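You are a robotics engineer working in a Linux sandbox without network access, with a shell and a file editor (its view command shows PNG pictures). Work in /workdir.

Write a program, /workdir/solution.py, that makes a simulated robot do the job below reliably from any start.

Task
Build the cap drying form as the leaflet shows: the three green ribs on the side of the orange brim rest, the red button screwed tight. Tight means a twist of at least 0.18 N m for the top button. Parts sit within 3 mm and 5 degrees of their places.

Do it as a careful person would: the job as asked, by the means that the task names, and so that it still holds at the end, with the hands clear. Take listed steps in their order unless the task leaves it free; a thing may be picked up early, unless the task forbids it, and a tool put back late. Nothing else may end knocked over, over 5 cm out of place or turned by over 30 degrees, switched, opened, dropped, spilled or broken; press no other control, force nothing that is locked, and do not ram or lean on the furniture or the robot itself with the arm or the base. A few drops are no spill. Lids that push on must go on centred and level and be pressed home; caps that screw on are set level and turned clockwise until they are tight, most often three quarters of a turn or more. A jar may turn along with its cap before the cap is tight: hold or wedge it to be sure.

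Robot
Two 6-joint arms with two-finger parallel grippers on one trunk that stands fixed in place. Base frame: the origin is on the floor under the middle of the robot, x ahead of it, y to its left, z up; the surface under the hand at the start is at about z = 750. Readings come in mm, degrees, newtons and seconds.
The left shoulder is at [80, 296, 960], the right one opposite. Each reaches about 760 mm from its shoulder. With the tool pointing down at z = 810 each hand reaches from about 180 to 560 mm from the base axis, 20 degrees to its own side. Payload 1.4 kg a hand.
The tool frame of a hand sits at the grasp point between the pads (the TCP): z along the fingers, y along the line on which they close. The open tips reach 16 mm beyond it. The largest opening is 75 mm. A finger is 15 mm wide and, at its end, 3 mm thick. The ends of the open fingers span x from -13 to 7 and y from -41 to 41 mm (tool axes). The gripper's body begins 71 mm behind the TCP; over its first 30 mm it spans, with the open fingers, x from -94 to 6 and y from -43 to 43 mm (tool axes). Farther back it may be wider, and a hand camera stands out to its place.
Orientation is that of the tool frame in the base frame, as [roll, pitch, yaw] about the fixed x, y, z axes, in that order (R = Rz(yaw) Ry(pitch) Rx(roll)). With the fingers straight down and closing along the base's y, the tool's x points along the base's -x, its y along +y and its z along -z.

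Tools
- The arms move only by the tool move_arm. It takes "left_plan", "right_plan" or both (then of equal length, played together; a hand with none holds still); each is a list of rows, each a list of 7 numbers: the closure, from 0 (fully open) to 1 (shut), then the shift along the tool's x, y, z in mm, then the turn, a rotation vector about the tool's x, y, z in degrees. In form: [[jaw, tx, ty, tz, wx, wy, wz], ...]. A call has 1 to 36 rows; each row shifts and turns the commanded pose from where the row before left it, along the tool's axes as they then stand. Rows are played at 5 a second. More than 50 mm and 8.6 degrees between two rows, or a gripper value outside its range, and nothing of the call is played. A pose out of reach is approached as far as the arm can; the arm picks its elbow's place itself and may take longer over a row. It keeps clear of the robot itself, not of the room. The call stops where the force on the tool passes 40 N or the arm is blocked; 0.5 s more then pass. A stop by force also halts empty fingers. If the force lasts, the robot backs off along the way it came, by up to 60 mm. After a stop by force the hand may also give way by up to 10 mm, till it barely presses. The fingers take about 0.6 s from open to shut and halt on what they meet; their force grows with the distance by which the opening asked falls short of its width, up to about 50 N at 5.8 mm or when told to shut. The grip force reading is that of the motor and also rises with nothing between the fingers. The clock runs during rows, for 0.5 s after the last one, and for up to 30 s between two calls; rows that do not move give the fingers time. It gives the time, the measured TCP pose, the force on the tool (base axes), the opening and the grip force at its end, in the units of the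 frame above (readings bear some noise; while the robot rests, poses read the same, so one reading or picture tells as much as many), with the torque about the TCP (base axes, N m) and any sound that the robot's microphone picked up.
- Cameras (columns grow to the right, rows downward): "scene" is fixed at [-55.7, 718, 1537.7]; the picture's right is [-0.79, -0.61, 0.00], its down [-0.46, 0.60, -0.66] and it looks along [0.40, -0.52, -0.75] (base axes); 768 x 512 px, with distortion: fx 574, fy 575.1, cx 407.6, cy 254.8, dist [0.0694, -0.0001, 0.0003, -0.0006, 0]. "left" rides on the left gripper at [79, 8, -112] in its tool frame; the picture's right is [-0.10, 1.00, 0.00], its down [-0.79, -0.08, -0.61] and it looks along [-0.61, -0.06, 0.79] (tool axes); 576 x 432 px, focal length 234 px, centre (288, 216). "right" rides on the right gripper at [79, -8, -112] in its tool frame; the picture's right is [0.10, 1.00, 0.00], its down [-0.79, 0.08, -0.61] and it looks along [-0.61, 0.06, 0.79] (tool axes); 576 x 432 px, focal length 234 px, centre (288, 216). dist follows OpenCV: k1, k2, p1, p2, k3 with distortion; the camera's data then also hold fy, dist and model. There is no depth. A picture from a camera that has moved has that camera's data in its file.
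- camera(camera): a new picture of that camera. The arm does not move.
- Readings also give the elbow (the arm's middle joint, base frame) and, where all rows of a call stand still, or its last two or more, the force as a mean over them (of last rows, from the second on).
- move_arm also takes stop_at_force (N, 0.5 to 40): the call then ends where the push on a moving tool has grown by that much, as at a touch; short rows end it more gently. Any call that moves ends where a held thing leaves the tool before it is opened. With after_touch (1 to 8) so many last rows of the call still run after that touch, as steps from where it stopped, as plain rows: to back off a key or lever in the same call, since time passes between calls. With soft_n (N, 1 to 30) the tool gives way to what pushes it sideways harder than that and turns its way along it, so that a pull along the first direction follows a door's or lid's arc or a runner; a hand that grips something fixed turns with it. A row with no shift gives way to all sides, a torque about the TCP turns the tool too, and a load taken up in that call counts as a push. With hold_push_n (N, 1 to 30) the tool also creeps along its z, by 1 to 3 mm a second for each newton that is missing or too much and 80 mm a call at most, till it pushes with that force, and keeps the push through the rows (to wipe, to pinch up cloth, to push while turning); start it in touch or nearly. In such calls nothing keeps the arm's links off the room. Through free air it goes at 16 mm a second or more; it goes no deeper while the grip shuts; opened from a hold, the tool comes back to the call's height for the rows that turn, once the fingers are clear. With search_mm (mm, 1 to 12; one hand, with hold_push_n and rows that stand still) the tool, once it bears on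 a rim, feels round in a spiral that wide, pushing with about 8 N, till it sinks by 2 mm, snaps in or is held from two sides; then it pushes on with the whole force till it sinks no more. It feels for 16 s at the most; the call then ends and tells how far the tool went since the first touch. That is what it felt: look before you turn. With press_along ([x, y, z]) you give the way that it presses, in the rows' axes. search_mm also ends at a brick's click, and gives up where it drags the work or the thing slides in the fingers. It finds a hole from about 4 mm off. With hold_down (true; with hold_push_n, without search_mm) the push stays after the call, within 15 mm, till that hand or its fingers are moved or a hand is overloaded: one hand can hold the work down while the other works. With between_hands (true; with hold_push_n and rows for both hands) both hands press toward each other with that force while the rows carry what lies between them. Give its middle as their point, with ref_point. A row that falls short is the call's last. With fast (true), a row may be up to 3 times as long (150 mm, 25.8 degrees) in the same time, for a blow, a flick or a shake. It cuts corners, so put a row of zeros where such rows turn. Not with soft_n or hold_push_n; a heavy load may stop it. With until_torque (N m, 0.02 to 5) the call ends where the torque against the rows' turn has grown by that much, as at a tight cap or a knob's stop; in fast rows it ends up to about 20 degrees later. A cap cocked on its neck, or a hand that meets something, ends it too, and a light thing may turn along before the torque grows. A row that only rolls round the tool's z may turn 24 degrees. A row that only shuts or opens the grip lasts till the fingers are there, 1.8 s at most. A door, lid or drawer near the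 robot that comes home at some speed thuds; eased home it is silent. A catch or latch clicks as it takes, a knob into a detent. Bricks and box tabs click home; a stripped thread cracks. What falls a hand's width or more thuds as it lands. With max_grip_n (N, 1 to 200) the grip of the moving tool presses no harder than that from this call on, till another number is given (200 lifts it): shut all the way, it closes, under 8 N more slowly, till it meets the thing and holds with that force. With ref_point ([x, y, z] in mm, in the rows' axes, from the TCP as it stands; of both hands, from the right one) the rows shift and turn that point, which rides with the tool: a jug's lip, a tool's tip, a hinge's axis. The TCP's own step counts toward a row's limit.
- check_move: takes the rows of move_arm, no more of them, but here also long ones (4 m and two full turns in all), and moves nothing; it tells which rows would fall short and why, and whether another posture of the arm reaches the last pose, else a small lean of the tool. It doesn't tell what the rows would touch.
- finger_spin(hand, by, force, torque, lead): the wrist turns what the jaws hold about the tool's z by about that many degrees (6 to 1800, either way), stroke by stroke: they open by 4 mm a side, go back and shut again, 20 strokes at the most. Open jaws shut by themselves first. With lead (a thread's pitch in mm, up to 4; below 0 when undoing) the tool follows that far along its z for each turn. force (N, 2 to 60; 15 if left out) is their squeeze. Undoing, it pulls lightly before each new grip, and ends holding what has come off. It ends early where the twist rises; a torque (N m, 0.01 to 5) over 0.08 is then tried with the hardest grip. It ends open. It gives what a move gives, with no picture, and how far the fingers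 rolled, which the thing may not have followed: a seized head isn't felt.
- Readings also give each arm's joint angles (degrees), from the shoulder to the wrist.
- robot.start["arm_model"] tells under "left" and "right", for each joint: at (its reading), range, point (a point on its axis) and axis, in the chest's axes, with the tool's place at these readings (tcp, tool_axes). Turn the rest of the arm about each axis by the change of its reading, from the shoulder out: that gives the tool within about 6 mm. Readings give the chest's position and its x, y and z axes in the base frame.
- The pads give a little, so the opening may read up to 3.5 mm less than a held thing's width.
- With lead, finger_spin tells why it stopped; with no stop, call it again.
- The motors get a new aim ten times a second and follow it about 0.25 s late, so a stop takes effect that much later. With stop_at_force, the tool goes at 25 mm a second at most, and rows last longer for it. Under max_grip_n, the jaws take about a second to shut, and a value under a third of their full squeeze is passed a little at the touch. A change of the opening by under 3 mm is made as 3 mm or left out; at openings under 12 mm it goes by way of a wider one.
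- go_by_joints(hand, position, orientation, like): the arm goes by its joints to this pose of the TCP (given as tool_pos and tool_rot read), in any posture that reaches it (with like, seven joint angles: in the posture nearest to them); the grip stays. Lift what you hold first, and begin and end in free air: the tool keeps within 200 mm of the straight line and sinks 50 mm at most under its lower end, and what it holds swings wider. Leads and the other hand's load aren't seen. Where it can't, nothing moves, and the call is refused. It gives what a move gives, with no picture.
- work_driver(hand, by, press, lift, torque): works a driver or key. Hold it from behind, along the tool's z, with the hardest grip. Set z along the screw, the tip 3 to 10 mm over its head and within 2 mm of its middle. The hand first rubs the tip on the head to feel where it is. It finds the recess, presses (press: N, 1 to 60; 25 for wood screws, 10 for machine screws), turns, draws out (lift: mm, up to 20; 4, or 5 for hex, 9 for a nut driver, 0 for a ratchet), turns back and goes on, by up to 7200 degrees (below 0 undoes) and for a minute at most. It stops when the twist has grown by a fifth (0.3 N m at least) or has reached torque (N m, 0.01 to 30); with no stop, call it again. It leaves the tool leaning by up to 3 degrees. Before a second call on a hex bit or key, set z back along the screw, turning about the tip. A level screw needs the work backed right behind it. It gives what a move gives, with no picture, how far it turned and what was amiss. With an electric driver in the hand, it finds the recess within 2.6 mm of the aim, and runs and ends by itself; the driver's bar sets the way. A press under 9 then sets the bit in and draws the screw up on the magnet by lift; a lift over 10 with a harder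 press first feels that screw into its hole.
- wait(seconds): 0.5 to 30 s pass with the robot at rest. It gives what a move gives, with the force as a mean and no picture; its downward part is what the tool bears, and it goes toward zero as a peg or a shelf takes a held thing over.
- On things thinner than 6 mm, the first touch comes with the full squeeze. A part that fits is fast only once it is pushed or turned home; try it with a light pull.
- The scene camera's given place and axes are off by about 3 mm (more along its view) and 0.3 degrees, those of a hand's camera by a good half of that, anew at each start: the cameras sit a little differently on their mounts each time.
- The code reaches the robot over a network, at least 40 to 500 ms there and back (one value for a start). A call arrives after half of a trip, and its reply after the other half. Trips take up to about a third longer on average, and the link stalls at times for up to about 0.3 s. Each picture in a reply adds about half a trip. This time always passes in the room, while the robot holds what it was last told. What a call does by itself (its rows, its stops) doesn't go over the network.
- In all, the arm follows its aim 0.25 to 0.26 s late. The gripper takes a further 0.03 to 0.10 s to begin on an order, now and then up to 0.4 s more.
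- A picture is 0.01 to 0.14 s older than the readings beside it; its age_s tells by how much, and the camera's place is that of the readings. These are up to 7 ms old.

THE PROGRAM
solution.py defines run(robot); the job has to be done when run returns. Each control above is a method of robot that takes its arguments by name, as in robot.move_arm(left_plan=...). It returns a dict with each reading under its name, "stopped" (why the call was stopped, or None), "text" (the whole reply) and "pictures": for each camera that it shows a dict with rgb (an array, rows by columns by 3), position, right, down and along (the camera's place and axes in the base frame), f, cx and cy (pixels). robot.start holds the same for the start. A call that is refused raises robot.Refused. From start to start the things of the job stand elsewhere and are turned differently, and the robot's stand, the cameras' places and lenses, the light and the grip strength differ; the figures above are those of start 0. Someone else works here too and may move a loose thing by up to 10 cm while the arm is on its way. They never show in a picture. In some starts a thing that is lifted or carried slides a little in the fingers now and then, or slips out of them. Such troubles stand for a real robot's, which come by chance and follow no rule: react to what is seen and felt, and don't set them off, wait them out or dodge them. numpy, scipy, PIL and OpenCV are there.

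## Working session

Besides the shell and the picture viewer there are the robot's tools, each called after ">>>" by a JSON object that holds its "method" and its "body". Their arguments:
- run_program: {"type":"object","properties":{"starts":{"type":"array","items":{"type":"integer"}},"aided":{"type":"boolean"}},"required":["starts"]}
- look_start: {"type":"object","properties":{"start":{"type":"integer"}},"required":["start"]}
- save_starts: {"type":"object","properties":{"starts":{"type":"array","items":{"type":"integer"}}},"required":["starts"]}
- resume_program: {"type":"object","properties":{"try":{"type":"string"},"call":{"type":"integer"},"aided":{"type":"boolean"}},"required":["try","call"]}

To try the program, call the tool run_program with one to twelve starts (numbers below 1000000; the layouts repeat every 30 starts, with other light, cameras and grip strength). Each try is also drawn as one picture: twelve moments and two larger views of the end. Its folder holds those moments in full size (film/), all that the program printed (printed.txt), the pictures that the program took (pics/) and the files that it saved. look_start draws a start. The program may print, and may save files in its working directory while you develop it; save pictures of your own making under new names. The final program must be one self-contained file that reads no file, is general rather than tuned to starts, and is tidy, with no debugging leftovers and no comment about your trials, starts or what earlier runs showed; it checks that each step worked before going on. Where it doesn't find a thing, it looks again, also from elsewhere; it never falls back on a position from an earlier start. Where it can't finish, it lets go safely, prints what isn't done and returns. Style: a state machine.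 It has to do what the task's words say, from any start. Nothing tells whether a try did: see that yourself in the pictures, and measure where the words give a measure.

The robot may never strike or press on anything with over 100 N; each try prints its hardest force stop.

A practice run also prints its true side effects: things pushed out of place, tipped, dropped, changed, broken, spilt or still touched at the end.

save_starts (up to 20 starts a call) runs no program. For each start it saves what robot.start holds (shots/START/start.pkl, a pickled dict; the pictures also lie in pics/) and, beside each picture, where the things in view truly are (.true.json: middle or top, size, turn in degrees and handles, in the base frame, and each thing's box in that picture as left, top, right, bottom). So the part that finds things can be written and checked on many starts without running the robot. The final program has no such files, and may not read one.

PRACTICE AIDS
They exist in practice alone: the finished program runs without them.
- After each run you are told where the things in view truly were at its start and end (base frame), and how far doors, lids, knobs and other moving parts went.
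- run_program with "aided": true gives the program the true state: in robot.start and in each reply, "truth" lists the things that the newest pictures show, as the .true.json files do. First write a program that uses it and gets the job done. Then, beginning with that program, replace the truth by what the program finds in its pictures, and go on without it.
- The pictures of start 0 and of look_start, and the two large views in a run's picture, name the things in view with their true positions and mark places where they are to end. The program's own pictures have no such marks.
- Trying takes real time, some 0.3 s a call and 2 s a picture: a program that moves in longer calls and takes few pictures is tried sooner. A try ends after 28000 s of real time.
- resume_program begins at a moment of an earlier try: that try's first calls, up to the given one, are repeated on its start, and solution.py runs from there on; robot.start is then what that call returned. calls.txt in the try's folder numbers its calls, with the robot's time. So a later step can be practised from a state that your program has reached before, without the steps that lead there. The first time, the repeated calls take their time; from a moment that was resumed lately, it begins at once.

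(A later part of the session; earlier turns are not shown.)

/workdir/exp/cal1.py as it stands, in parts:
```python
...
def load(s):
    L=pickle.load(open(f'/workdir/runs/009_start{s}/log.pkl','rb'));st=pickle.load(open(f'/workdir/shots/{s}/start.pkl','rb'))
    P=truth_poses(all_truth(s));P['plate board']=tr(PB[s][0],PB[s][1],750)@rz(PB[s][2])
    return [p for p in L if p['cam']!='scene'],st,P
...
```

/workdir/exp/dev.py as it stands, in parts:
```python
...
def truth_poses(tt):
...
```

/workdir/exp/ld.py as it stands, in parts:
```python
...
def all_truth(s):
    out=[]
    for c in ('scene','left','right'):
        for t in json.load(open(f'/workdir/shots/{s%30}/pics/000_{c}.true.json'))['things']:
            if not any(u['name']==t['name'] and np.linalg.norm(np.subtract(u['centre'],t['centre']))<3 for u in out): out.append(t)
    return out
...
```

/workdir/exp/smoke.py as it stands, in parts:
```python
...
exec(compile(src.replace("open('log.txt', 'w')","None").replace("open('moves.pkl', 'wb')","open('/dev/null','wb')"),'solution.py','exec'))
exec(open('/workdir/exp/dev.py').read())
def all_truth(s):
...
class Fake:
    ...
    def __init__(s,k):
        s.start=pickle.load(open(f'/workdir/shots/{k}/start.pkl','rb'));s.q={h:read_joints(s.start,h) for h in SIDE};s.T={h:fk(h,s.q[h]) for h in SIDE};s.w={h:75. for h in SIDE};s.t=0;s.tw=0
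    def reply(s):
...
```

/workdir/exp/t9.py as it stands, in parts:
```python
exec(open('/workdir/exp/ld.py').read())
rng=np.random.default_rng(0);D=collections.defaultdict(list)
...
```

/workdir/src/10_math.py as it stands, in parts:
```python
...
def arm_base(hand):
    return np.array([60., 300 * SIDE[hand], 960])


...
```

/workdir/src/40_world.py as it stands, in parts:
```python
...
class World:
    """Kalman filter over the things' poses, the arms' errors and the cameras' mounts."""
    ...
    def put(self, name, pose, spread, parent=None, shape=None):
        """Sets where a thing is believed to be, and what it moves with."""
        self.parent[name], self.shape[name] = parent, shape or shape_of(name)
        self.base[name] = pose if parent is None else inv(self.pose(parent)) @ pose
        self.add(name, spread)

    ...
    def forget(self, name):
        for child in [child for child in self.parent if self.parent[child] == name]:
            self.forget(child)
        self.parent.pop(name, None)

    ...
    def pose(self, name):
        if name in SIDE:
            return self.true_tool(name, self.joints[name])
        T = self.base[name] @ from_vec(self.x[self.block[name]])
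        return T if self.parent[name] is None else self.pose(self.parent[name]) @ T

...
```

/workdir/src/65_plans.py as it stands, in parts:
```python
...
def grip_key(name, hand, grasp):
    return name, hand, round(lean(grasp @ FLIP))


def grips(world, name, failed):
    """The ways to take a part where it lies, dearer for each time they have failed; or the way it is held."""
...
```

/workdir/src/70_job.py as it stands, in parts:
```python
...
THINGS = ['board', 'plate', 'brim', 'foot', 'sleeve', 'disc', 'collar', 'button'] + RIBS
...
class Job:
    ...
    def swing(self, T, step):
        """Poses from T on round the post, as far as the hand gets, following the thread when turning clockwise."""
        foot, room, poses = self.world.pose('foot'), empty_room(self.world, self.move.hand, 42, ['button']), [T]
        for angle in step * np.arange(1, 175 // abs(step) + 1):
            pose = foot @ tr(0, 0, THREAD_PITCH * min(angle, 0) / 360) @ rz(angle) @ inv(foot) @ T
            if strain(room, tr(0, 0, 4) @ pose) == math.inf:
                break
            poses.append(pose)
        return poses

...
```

```bash
cd /workdir; for s in 2 3 11 14 19 0 1 7; do echo "$s: $(grep -m1 'STATE screw' /tmp/smoke/$s/log.txt | cut -c20-80) $(grep -E ' screw n| tighten n|screw<' /tmp/smoke/$s/log.txt | head -3 | grep -oE 'n[0-9]+ tcp\[[^]]*\]' | tr '\n' ' ')"; done; grep -E "l (slide<)?screw|r (slide<)?screw" /tmp/smoke/3/log.txt | head -4 | cut -c1-200; sed -n 1,82p src/50_room.py; cat src/25_robot_body.py
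```

```text
2: E screw button left tilt20 lift0 slotNone cost9.9 cpu49 n1 tcp[411.  82. 982.] n1 tcp[411.  82. 982.] n1 tcp[411.  82. 982.] 
3: E screw button left tilt54 lift0 slotNone cost8.3 cpu43 n1 tcp[317. 116. 983.] n1 tcp[317. 116. 983.] n1 tcp[317. 116. 983.] 
11: E screw button left tilt20 lift0 slotNone cost9.2 cpu40 n1 tcp[358. 163. 980.] n1 tcp[358. 163. 980.] n1 tcp[358. 163. 980.] 
14: E screw button right tilt62 lift0 slotNone cost8.0 cpu45 n1 tcp[317. 116. 983.] n1 tcp[317. 116. 983.] n1 tcp[317. 116. 983.] 
19: E screw button right tilt54 lift0 slotNone cost8.2 cpu51 n1 tcp[324. 126. 984.] n1 tcp[324. 126. 984.] n1 tcp[324. 126. 984.] 
0:  n1 tcp[377. 265. 987.] n1 tcp[377. 265. 987.] 
1:  n1 tcp[331.  66. 984.] n1 tcp[331.  66. 984.] n1 tcp[331.  66. 984.] 
7:  n1 tcp[331.  66. 984.] n1 tcp[331.  66. 984.] n1 tcp[331.  66. 984.] 
 791  1921 l screw n2 tcp[317. 117. 982.] lag[-0.00243547  0.00117527  0.00380867 -0.00525817 -0.00255878 -0.00159286] F[0. 0. 0.] w27.1 rel[-4.73833194e-03 -6.89447165e-03 -4.64169209e+00  2.18122414
 792  1922 l screw n1 tcp[317. 117. 982.] lag[-6.68964341e-10  1.56763994e-07 -8.53842564e-08 -1.28744926e-08
 807  1962 r screw n2 tcp[318. 112. 981.] lag[-6.25149368e-03  1.77887320e-03 -2.75332705e-03  3.05495341e-07
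 808  1963 r screw n1 tcp[318. 112. 981.] lag[-4.08925160e-09  1.25144217e-07 -1.50476808e-07  6.30261083e-08

# ---------------------------------------------------------------- free room and paths

# Room that belongs to the leaflet, the cap box and the cleaning things, in the rib board's frame.
KEEP_OUT = [Solid(np.vstack([box(-620, 0, 190, 500, 0, 1), box(-620, 0, 270, 500, 329, 330)])),
            Solid(box(-1000, -650, -40, 500, 0, 110)), Solid(box(125, 700, 40, 500, 0, 40)),
            Solid(box(290, 700, 40, 500, 0, 80)), Solid(box(100, 700, 330, 600, 0, 300))]
UNKNOWN = Solid(box(230, 900, -600, 900, TABLE_Z, TABLE_Z + STUD_TOP))
TRAVEL_GAP = 28


@functools.lru_cache(maxsize=None)
def cloud_of(solid, step):
    return solid.cloud(step)


class Room:
    """What one arm, with what it carries, has to keep clear of."""

    def __init__(self, world, hand, ignore=(), width=None, load=None):
        self.world, self.hand = world, hand
        bodies = [(T, solid) for name, T, solid, _ in world.occluders()
                  if name not in ignore and world.holder(name) != hand]
        if 'board' in world.parent:
            bodies += [(world.pose('board'), solid) for solid in KEEP_OUT]
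        if 'board' not in world.parent or 'foot' not in world.parent:
            bodies.append((np.eye(4), UNKNOWN))
        self.floor = TABLE_Z
        self.planes, self.low, self.high = [], np.zeros((0, 3)), np.zeros((0, 3))
        self.add(bodies)
        self.links = [(k, cloud_of(solid, 30)) for k, solid in LINKS]
        if load is None:
            load = [(name, inv(world.pose(hand)) @ world.pose(name)) for name in world.parent
                    if world.parent[name] == hand and name not in ignore]
        self.equip(world.width[hand] if width is None else width, load)

    def add(self, bodies):
        for T, solid in bodies:
            corners = apply(T, solid.corners)
            self.planes.append(solid.planes @ inv(T))
            self.low, self.high = np.vstack([self.low, corners.min(0)]), np.vstack([self.high, corners.max(0)])

    def keep_above(self, height):
        """Leaves out all that lies lower than this."""
        keep = self.high[:, 2] > height + 4
        self.planes, self.low, self.high = list(itertools.compress(self.planes, keep)), self.low[keep], self.high[keep]

    def equip(self, width, load=()):
        """Sets the opening of the jaws, and the things in them as (name, pose in the tool's frame)."""
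        parts = hand_solids(self.hand, width) + [(T, solid) for name, T in load for solid in shape_of(name).solids]
        self.cloud = np.vstack([apply(T, cloud_of(solid, 10)) for T, solid in parts])

    def points_gap(self, points, enough=60):
        gap = min(enough, points[:, 2].min() - self.floor)
        apart = np.maximum(self.low - points.max(0), points.min(0) - self.high).max(1)
        for k in np.argsort(apart):
            if apart[k] >= gap:
                break
            reach = max(gap, 0)
            near = points[((points > self.low[k] - reach) & (points < self.high[k] + reach)).all(1)]
            if len(near):
                gap = min(gap, (near @ self.planes[k][:, :3].T + self.planes[k][:, 3]).max(1).min())
        return gap

    def tool_gap(self, T, enough=60):
        points = apply(T, self.cloud)
        off = points - arm_base(self.hand)
        own_base = np.maximum(np.hypot(off[:, 0], off[:, 1]) - BASE_RADIUS, off[:, 2] - BASE_HEIGHT).min()
        return self.points_gap(points, min(enough, own_base))

    def gap(self, q, enough=60):
        """The least distance from everything at these joint readings."""
        if joint_margin(q) < 0:
            return -99.0
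        frames = self.world.true_chain(self.hand, q)
        gap = self.tool_gap(self.world.true_tool(self.hand, q), enough)
        return self.points_gap(np.vstack([apply(frames[k], cloud) for k, cloud in self.links]), gap)

    def between(self, a, b):
        """Joint readings on the way from a to b, close enough together for checking."""
        n = int(np.abs((b - a) * [1, 1, 1, 0.6, 0.5, 0.4]).max() / 1.5) + 1
        return [a + (b - a) * k / n for k in range(1, n + 1)]

def finger_solids(side):
    tip = [[7, 0, 16], [-5, 0, 16], [7, 3, 16], [-5, 3, 16], [-44, 0, -35], [-44, 0, -68], [8, 0, -68],
           [-44, 15, -35], [-44, 22, -68], [8, 24, -68], [8, 24, -58]]
    heel = [[x, y, z] for x, z in ((-44, -35), (-44, -68), (-96, -56), (-96, -68)) for y in (0, 15 if z > -40 else 21)]
    return [Solid(np.array(corners) * [1., side, 1]) for corners in (tip, heel)]


FINGERS = {side: finger_solids(side) for side in (1, -1)}
PALM = [Solid(box(-96, 8, -46, 46, -90, -61)), Solid(rod(31, -200, -90, 12) + [-44, 0, 0]),
        Solid(box(-96, -70, -18, 18, -120, -90))]
CAMERA = [Solid(apply(tr(88, 0, -124) @ ry(-37.6), box(-15, 15, -15, 15, -15, 15))),
          Solid(box(-16, 85, -6, 6, -132, -118))]
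LINKS = [(1, Solid(box(-32, 32, -36, 36, -30, 290))),
         (2, Solid(np.vstack([box(-40, 50, -40, 40, -30, 90), box(200, 280, -32, 32, 25, 95)]))),
         (3, Solid(box(-35, 85, -32, 32, -105, 25)))]
SHELF = Solid(box(-200, 150, -400, 400, 0, 875))
BASE_RADIUS, BASE_HEIGHT = 68.0, 110.0


def hand_solids(hand, width):
    """(place in the tool's frame, solid) of the fingers, the palm and the camera."""
    return ([(tr(0, side * width / 2, 0), solid) for side in FINGERS for solid in FINGERS[side]]
            + [(np.eye(4), solid) for solid in PALM] + [(tr(0, 8 * SIDE[hand], 0), solid) for solid in CAMERA])
```

```bash
cd /workdir; sed -i "s/empty_room(self.world, self.move.hand, 42, \['button'\])/empty_room(self.world, self.move.hand, 42, ['disc', 'button'])/" src/70_job.py; grep -A28 -m1 "STATE start_thread" /tmp/smoke/3/log.txt | sed 's/lag\[.*\] w/w/; s/lag\[.*//' | grep -v "^ *[-0-9.e+ ]*\]\? *\(F\[.*\)\?$" | cut -c1-110 | head -30; sed -i "s/^exec(open('\/workdir\/exp\/dev.py').read())$/&\nnp.set_printoptions(formatter={'float':lambda x:'%.1f'%x},linewidth=300)/" exp/smoke.py
```

```text
 530  1477 === STATE start_thread button right tilt48 lift0 slotNone cost7.4 cpu38
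 532  1487 l start_thread n39 tcp[ 249.  429. 1048.] w67.8 rel[ 2.00824285e-02  4.67653586e-02  5.04786561e+00
 533  1494 r start_thread n35 tcp[314. 115. 983.] w27.1 rel[ -1.33817686   3.45735774  -4.32289412   0.4479707
 534  1497 r slide<start_thread n11 tcp[314. 115. 983.] 
 535  1500 r slide<start_thread n11 tcp[314. 115. 983.] 
 535  1500 === STATE regrip button right tilt48 lift0 slotNone cost7.4 cpu38
 536  1503 r regrip n10 tcp[314. 115. 983.] w27.1 rel[ -1.33552127   3.42019525  -4.31181011   0.44339757   1.
 537  1504 r regrip n2 tcp[314. 115. 983.] w42.00000000000001 rel[ -1.33552261   3.42019257  -4.31181011   0.4
 538  1507 r regrip n10 tcp[315. 115. 984.] w42.00000000000001 rel[-7.62573563e-02  1.34092151e-01 -4.32310382
 539  1507 see r regrip green 1:63 green 2:54 green 3:57 yellow 1:12 yellow 2:- yellow 3:- yellow 4:41 yellow 
 540  1507 see r regrip button:27 doubt 0.40
 541  1511 r slide<regrip n10 tcp[317. 116. 983.] w42.00000000000001 rel[-7.62573563e-02  1.34092151e-01 -4.32
 542  1512 r regrip n2 tcp[317. 116. 983.] w27.1 rel[-7.62573563e-02  1.34092151e-01 -4.32310382e+00  4.718712
 542  1512 === STATE tighten button right tilt48 lift0 slotNone cost7.4 cpu38
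 543  1513 r tighten n1 tcp[317. 116. 983.] 
 543  1513 === STATE regrip button right tilt48 lift0 slotNone cost7.4 cpu38
```

```bash
cd /workdir; export OMP_NUM_THREADS=1 OPENBLAS_NUM_THREADS=1; cat > exp/t10.py <<'E'
exec(open('/workdir/exp/ld.py').read())
# how far each loose part is from being pickable, in every layout
for k in range(30):
    start=pickle.load(open(f'/workdir/shots/{k}/start.pkl','rb'));w=World(start);TP=truth_poses(all_truth(k))
    for n,T in TP.items():
        if n=='rib board': n='board'
        if n in THINGS: w.put(n,T,np.zeros(6))
    out=[]
    for n in ['sleeve','brim','collar','plate','disc','button']:
        if n in w.parent:
            g=grips(w,n,collections.Counter())
            if len(g)<3: out.append(f"{n}{w.pose(n)[:3,3].round()} "+','.join(f"{x.hand[0]}{grip_key(n,x.hand,x.grasp)[2]}:{x.cost:.0f}" for x in g))
            w.forget(n)
        else: out.append(n+'?')
    if out: print(k,' | '.join(out))
E
python3 exp/t10.py; python3 - <<'E'
exec(open('/workdir/exp/ld.py').read())
print(arm_base('left'),arm_base('right'))
E
sed -n '/^def tool/,/^def joint_margin/p;/^def joint_margin/,+6p' src/10_math.py | head -120
```

```text
1 disc[501. -87. 758.] r12:5
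2 sleeve[ 571. -213.  758.] r12:5,r20:4 | button[ 666. -245.  758.] r54:8
3 button[394. -61. 758.] l12:5,r12:5
4 collar[ 628. -113.  747.] 
5 sleeve[527.  36. 758.] l20:5 | disc[540. 105. 758.] l12:5,l20:4
6 collar[579. -97. 747.]  | button[ 443. -202.  758.] r12:4
7 collar[ 504. -245.  758.] r12:4,r20:6
8 button[492. -84. 758.] r12:5
9 collar[ 547. -176.  758.] r12:5
10 button[ 491. -106.  758.] r12:5
11 sleeve[ 496. -129.  758.] r12:4,r20:4
13 button[493.  -8. 758.] r12:7
15 button[507. -29. 758.] r12:6,r20:6
19 sleeve[ 441. -105.  758.] r12:4
24 sleeve[ 494. -162.  758.] r12:4
25 button[ 479. -210.  758.] r12:4,r20:5
26 button[429. -19. 758.] 
29 brim[184. 284. 758.]  | button[397. -72. 758.] l12:5,r12:4
[ 60. 300. 960.] [  60. -300.  960.]
def tool(position, azimuth, tilt):
    """Tool pose with level jaws; the fingers point down, tilted forward towards the azimuth."""
    return tr(position) @ rz(azimuth) @ ry(-tilt) @ FLIP


def arm_base(hand):
    return np.array([60., 300 * SIDE[hand], 960])


def bearing(hand, point):
    return heading(np.asarray(point)[:2] - arm_base(hand)[:2])


def chain(hand, q):
    """Frames of the six joints (each turns about its JOINT_AXES axis) and of the tool."""
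    s = SIDE[hand]
    frames = [tr(arm_base(hand)) @ rz(-s * q[0])]
    for link in (tr(20, 0, 0) @ ry(q[1]), tr(0, 0, 264) @ ry(q[2] - 90), tr(245, 0, 60) @ ry(q[3] - 90),
                 tr(0, 0, -74) @ rx(s * (q[4] - 90)), rz(s * q[5]), tr(-44, 0, -166.3) @ FLIP):
        frames.append(frames[-1] @ link)
    return frames


def joint_axes(hand, frames):
    s = SIDE[hand]
    return np.array([sign * F[:3, k] for F, k, sign in zip(frames, (2, 1, 1, 1, 0, 2), (-s, 1, 1, 1, s, s))])


def jacobian(hand, frames):
    """The tool's shift (mm) and turn (degrees), in base axes, for a degree of each joint."""
    axes = joint_axes(hand, frames)
    return np.c_[np.cross(np.radians(axes), [frames[6][:3, 3] - F[:3, 3] for F in frames[:6]]), axes].T


def fk(hand, q):
    return chain(hand, q)[-1]


def ik(hand, T):
    """Joint angles (elbow up) for a tool pose, or None if the pose lies beyond the arm's length."""
    s = SIDE[hand]
    wrist = T[:3, 3] - 166.3 * T[:3, 2] - 44 * T[:3, 0] - arm_base(hand)
    azimuth = heading(wrist)
    M = rz(-azimuth) @ T @ FLIP
    pitch = math.atan2(M[0, 2], M[2, 2])
    r = math.hypot(wrist[0], wrist[1]) - 20 + 74 * math.sin(pitch)
    z = wrist[2] + 74 * math.cos(pitch)
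    c = (r * r + z * z - 264 ** 2 - FOREARM ** 2) / (2 * 264 * FOREARM)
    if abs(c) > 1:
        return None
    bend = math.acos(c)
    shoulder = math.degrees(math.atan2(r, z) - math.atan2(FOREARM * math.sin(bend), 264 + FOREARM * c))
    elbow = math.degrees(bend) + FOREARM_BEND
    swing = math.degrees(math.asin(np.clip(-M[1, 2], -1, 1)))
    return np.array([-s * azimuth, shoulder, elbow, math.degrees(pitch) - shoulder - elbow + 180,
                     90 + s * swing, s * math.degrees(math.atan2(M[1, 0], M[1, 1]))])


def joint_margin(q):
def joint_margin(q):
    return -99.0 if q is None else float(min((q - JOINT_LO).min(), (JOINT_HI - q).min()))


def read_pose(reply, hand):
    T = tr(reply[hand + '_tool_pos'])
    T[:3, :3] = Rotation.from_euler('xyz', reply[hand + '_tool_rot'], degrees=True).as_matrix()
```

```bash
cd /workdir && ls && wc -l src/* && cat build.sh && cat src/65_plans*
```

```text
build.sh
exp
kin0.py
old
pics
runs
shots
solution.py
src
start0
v
    15 src/00_head.py
   160 src/10_math.py
   123 src/20_shapes.py
   120 src/22_parts.py
    25 src/25_robot_body.py
   138 src/30_picture.py
   315 src/40_world.py
   131 src/50_room.py
   200 src/55_eyes.py
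   146 src/60_arms.py
   240 src/65_plans.py
    33 src/67_views.py
   650 src/70_job.py
  2296 total
#!/bin/bash
# build.sh final | dev [extra.py] [resume state file]
cd /workdir
cat src/*.py > solution.py
if [ "$1" != final ]; then
  cat exp/tail.py >> solution.py
  [ -n "$2" ] && [ "$2" != - ] && cat $2 >> solution.py
  [ -n "$3" ] && python3 -c "
import sys,base64,zlib
print('import base64,zlib\nRESUME=%r\nRESUME_DATA=zlib.decompress(base64.b64decode(%r))'%(sys.argv[1],base64.b64encode(zlib.compress(open(sys.argv[1],'rb').read()))))" $3 >> solution.py
fi
python3 -c "compile(open('solution.py').read(),'s','exec')" && wc -l solution.py

# ---------------------------------------------------------------- choosing hands and grasps

GRIP_WIDTH = {'foot': 12.0, 'sleeve': 27.8, 'brim': 29.4, 'collar': 32.0, 'plate': 29.2, 'green': 5.9, 'yellow': 5.9,
              'disc': 51.8, 'button': 27.6}
TIP_FLOOR = {'sleeve': 20.0, 'brim': 3.7, 'plate': PLATE_THICKNESS}
SLOTS = [tr(0, 0, PLATE_THICKNESS) @ rz(45 * k) for k in range(8)]
RIB_WAYS_IN = [tr(14, 0, 36), tr(8, 0, 22)]
RELAY_COST = 60.0
# Places for setting a part down, in the rib board's frame: on the table beside it, and on it.
PARKING_SPOTS = [(x, y, z) for xs, z in (((-150, -200, -250, -300), 0), ((-60, 0, 60), 8)) for x in xs for y in (-60, 0, 60, 120)]

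# grasp: the tool in the part's frame; seat: the part's place on its parent; way_in: where it is brought to first,
# from the seat; lift: how far over the seat it has to be let go; slot, onward: a rib's slot, and its next one.
Move = collections.namedtuple('Move', 'cost name hand grasp parent seat way_in lift slot onward', defaults=(0, None, None))
Grip = collections.namedtuple('Grip', 'cost hand grasp')


def cheapest(moves):
    return min((move for move in moves if move and move.cost < math.inf), key=lambda move: move.cost, default=None)


def wide_open(name):
    return min(GRIP_WIDTH[kind(name)] + (22 if is_rib(name) else 30), MAX_OPENING)


def rise(name):
    """How far over its grasp the open hand waits."""
    return 42 if is_rib(name) else 38


def grasps(name):
    """(cost, tool pose in the part's frame), leaving out those that a turn of the part's own symmetry gives."""
    if is_rib(name):
        return [(abs(tilt - 10) / 30 + z / 12 - 5, tool([x, 0, z], azimuth, tilt))
                for azimuth in (0, 180) for tilt in range(-20, 41, 10) for x, z in ((56, 60), (50, 74))]
    return [(0.0, tool([-4, 0, TIP_FLOOR.get(name, 0) + 2.5 + unit(tilt) @ [16, 7, 0]], 0, tilt))
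            for tilt in (12, 20, 28, 36, 42, 48, 54, 62)]


def symmetries(name):
    return [rz(angle) for angle in range(0, 360, 360 if is_rib(name) else 90 if name in ('brim', 'plate') else 20)]


def strain(room, T, need=3.5):
    """How awkward a tool pose is for the arm; infinite if it can't be taken with this much room to spare."""
    if joint_margin(ik(room.hand, T)) < -4:
        return math.inf
    q = room.world.reading_for(room.hand, T)
    margin = joint_margin(q)
    if margin < 5 or q[2] < 33 or abs(q[4] - 90) > 70:
        return math.inf
    gap = room.gap(q, 25)
    return math.inf if gap < need else 3 * need / gap + 10 / margin + 15 / (q[2] - 26) + ((q[4] - 90) / 60) ** 2


def total_strain(room, poses):
    total = 0.0
    for T, need in poses:
        total += strain(room, T, need)
        if total == math.inf:
            break
    return total


def pick_strain(room, name, T):
    return total_strain(room, [(tr(0, 0, 3) @ T, 3.5), (tr(0, 0, rise(name)) @ T, 8)])


def empty_room(world, hand, width, ignore=()):
    """The room round an empty hand while the other one is out of the way."""
    return Room(world, hand, ignore=(OTHER[hand], *ignore), width=width, load=[])


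def lowest_lift(room, T, top):
    """How near to the tool pose T the hand can come down along the post."""
    lift = top
    while lift > 0 and strain(room, tr(0, 0, max(lift - 7, 0) + 3) @ T) < math.inf:
        lift = max(lift - 7, 0)
    return lift


def grip_key(name, hand, grasp):
    return name, hand, round(lean(grasp @ FLIP))


def grips(world, name, failed):
    """The ways to take a part where it lies, dearer for each time they have failed; or the way it is held."""
    source, found = world.pose(name), []
    if world.parent[name] in SIDE:
        return [Grip(0.0, world.parent[name], inv(source) @ world.pose(world.parent[name]))]
    for hand in SIDE:
        room = empty_room(world, hand, wide_open(name))
        for _, grasp in grasps(name):
            found.append(cheapest(Grip(pick_strain(room, name, source @ S @ grasp) + 4 * failed[grip_key(name, hand, grasp)],
                                       hand, S @ grasp) for S in symmetries(name)))
    return [grip for grip in found if grip]


@functools.lru_cache(maxsize=None)
def body_of(name):
    return np.vstack([cloud_of(solid, 10) for solid in shape_of(name).solids])


def plan_stacking(world, name, ways):
    """The best of these ways to bring a part onto the post; or None."""
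    foot, height, moves = world.pose('foot'), SEAT_HEIGHT[name], []
    around = empty_room(world, 'left', 0, [name] + [part for part in world.parent if world.holder(part) == 'foot'])
    rooms = {hand: empty_room(world, hand, GRIP_WIDTH[name], [name]) for hand in SIDE}
    way_in, entry = STUD_TOP + 18 - height, max(SHOULDER - height, 0)
    for (cost, hand, grasp), S in itertools.product(ways, symmetries(name)):
        seat = tr(0, 0, height) @ S
        T = foot @ seat @ grasp
        more = total_strain(rooms[hand], [(tr(0, 0, way_in) @ T, 8), (tr(0, 0, entry + 3) @ T, 3.5)])
        if more < math.inf and around.points_gap(apply(foot @ seat, body_of(name))) > 10:
            moves.append(Move(cost + more, name, hand, grasp, 'foot', seat, tr(0, 0, way_in), entry))
    best = None
    for move in sorted(moves, key=lambda move: move.cost):
        if best is None or move.cost < best.cost:
            lift = lowest_lift(rooms[move.hand], foot @ move.seat @ move.grasp, move.lift)
            if best is None or move.cost + lift / 12 < best.cost:
                best = move._replace(cost=move.cost + lift / 12, lift=lift)
    return best


def plan_parking(world, name, ways, onward):
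    """The best of these ways to set a part down on a free spot; with onward, one from which it gets onto the post."""
    board, places = world.pose('board'), []
    around = empty_room(world, 'left', 0, [name, 'left'])
    around.floor = 0
    around.keep_above(BOARD_Z)
    for spot, S in itertools.product(PARKING_SPOTS, turns(name, 45)):
        points = apply(tr(spot) @ S, body_of(name))
        x, y = points[:, 0], points[:, 1]
        level = np.abs(x).max() < 97 and y.max() < 160 if spot[2] else -350 < x.min() and x.max() < -112
        if level and around.points_gap(apply(board, points)) > 25:
            places.append(tr(spot) @ S)
    rooms = {hand: empty_room(world, hand, wide_open(name), [name]) for hand in SIDE}
    spins = symmetries(name)[::2] if not PERIOD.get(name, 360) else [np.eye(4)]
    for place in sorted(places, key=lambda place: np.linalg.norm((board @ place)[:2, 3] - [440, 150])):
        move = cheapest(Move(cost + pick_strain(rooms[hand], name, board @ place @ S @ grasp), name, hand, grasp, 'board',
                             place @ S, tr(0, 0, rise(name))) for cost, hand, grasp in ways for S in spins)
        if move:
            twin = world.twin()
            twin.put(name, board @ move.seat, np.zeros(6))
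            if not onward or plan_stacking(twin, name, grips(twin, name, collections.Counter())):
                return move
    return None


class RibPlanner:
    """Which rib goes into which slot, and how. A slot that no grasp reaches directly is served by way of another."""

    def __init__(self, world, name, failed):
        self.world, self.name, self.failed, self.grasps = world, name, failed, grasps(name)
        self.open_rooms = {hand: empty_room(world, hand, wide_open(name)) for hand in SIDE}
        if world.parent[name] in SIDE:
            self.grasps = [(0.0, grips(world, name, failed)[0].grasp)]

    def picks(self, name, T=None):
        """The cost of taking a rib where it is, or at the pose T, for each hand and grasp."""
        if T is None and self.world.parent[name] in SIDE:
            return np.array([[0 if hand == self.world.parent[name] else math.inf] for hand in SIDE])
        T = self.world.pose(name) if T is None else T
        return np.array([[cost + pick_strain(self.open_rooms[hand], name, T @ grasp) + 4 * self.failed[grip_key(name, hand, grasp)]
                          for cost, grasp in self.grasps] for hand in SIDE])

    def places(self, slot, filled):
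        """The cost of setting a rib into a slot between the filled ones, for each hand, grasp and way in."""
        plate = self.world.pose('plate')
        costs = []
        for hand in SIDE:
            room = empty_room(self.world, hand, 16)
            room.add([(plate @ SLOTS[k], SHAPES['green'].solids[0]) for k in filled if k != slot])
            for _, grasp in self.grasps:
                seated = strain(room, plate @ SLOTS[slot] @ grasp)
                costs.append([seated + (seated < math.inf and strain(room, plate @ SLOTS[slot] @ way @ grasp, 6) + 2 * k)
                              for k, way in enumerate(RIB_WAYS_IN)])
        return np.reshape(costs, (len(SIDE), len(self.grasps), -1))

    def move(self, name, picks, slot, places):
        costs = picks[..., None] + places
        hand, grasp, way = np.unravel_index(costs.argmin(), costs.shape)
        return Move(costs.min(), name, list(SIDE)[hand], self.grasps[grasp][1], 'plate', SLOTS[slot], RIB_WAYS_IN[way],
                    slot=slot)

    def relay(self, name, picks, target, free):
        """The first of two moves that bring a rib into the target slot by way of a free one."""
        last, moves = self.places(target, []), []
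        for slot in set(free) - {target}:
            first = self.move(name, picks, slot, self.places(slot, []))
            if first.cost < math.inf:
                onward = (self.picks(name, self.world.pose('plate') @ SLOTS[slot])[..., None] + last).min()
                moves.append(first._replace(cost=first.cost + onward, onward=target))
        return cheapest(moves)

    def next_move(self, ribs, targets, free):
        """The first move of the best way to fill the target slots with these ribs, the hardest first; or None."""
        picks = [self.picks(name) for name in ribs]
        crowded = [self.places(slot, targets) for slot in targets]
        direct = [[self.move(name, pick, slot, places) for slot, places in zip(targets, crowded)]
                  for name, pick in zip(ribs, picks)]
        costs = np.array([[min(move.cost, RELAY_COST) for move in row] for row in direct])
        for i, j in sorted(zip(*linear_sum_assignment(costs)), key=lambda pair: -costs[pair]):
            move = direct[i][j] if costs[i, j] < RELAY_COST else self.relay(ribs[i], picks[i], targets[j], free)
            if move:
                return move
        return None


FOOT_PULL, FOOT_DRAG = 11.0, 4.0  # newtons: upward, so that the foot slides without tipping, and along the way


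def work_spot(world):
    """Where the foot should stand: between the boards, and so near that the hands reach all round the form."""
    spot = apply(world.pose('board'), [-235, -125, 0])
    spot[0] = max(spot[0], 300, arm_base('left')[0] + math.sqrt(max(320 ** 2 - (spot[1] - arm_base('left')[1]) ** 2, 0)))
    return np.r_[spot[:2], TABLE_Z]


def plan_drag(world, hands=SIDE, square=False):
    """The best way to draw the foot to the work spot by its post; or None.
    With square, the jaws go onto the post's faces as they are believed to be turned."""
    foot, spot, options = world.pose('foot'), work_spot(world), []
    stack = [part for part in world.parent if world.holder(part) == 'foot']
    around = empty_room(world, 'left', 0, stack + ['left'])
    riders = [apply(inv(foot) @ world.pose(part), body_of(part)) for part in stack if part != 'foot']
    goals = [goal for goal in (tr(spot) @ rz(bearing('left', spot) + turn_) for turn_ in range(0, 360, 90))
             if all(around.points_gap(apply(blend(foot, goal, share), points)) > 10 for points in riders for share in (0.5, 1))]
    for hand in hands:
        room, moved = empty_room(world, hand, 45, ['foot']), empty_room(world, hand, 45, stack)
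        ahead = bearing(hand, foot[:3, 3]) - yaw(foot)
        azimuths = range(0, 360, 90) if square else [ahead + turn_ for turn_ in (-20, 0, 20)]
        for azimuth, tilt in itertools.product(azimuths, (35, 45, 55)):
            grasp = rz(azimuth) @ tool([1, 0, STUD_TOP - 48 / unit(tilt)[0]], 0, tilt)
            cost = total_strain(room, [(foot @ grasp, 10), (foot @ grasp @ tr(0, 0, -60), 15)]) + (hand == 'right')
            for goal in goals if cost < math.inf else []:
                more = total_strain(moved, [(tr(0, 0, 40) @ T @ grasp, 15) for T in (foot, goal)] + [(goal @ grasp, 15)])
                options.append(Move(cost + more + abs(wrap(yaw(goal) - yaw(foot))) / 20, 'foot', hand, grasp, None, goal, None))
    return cheapest(options)
```

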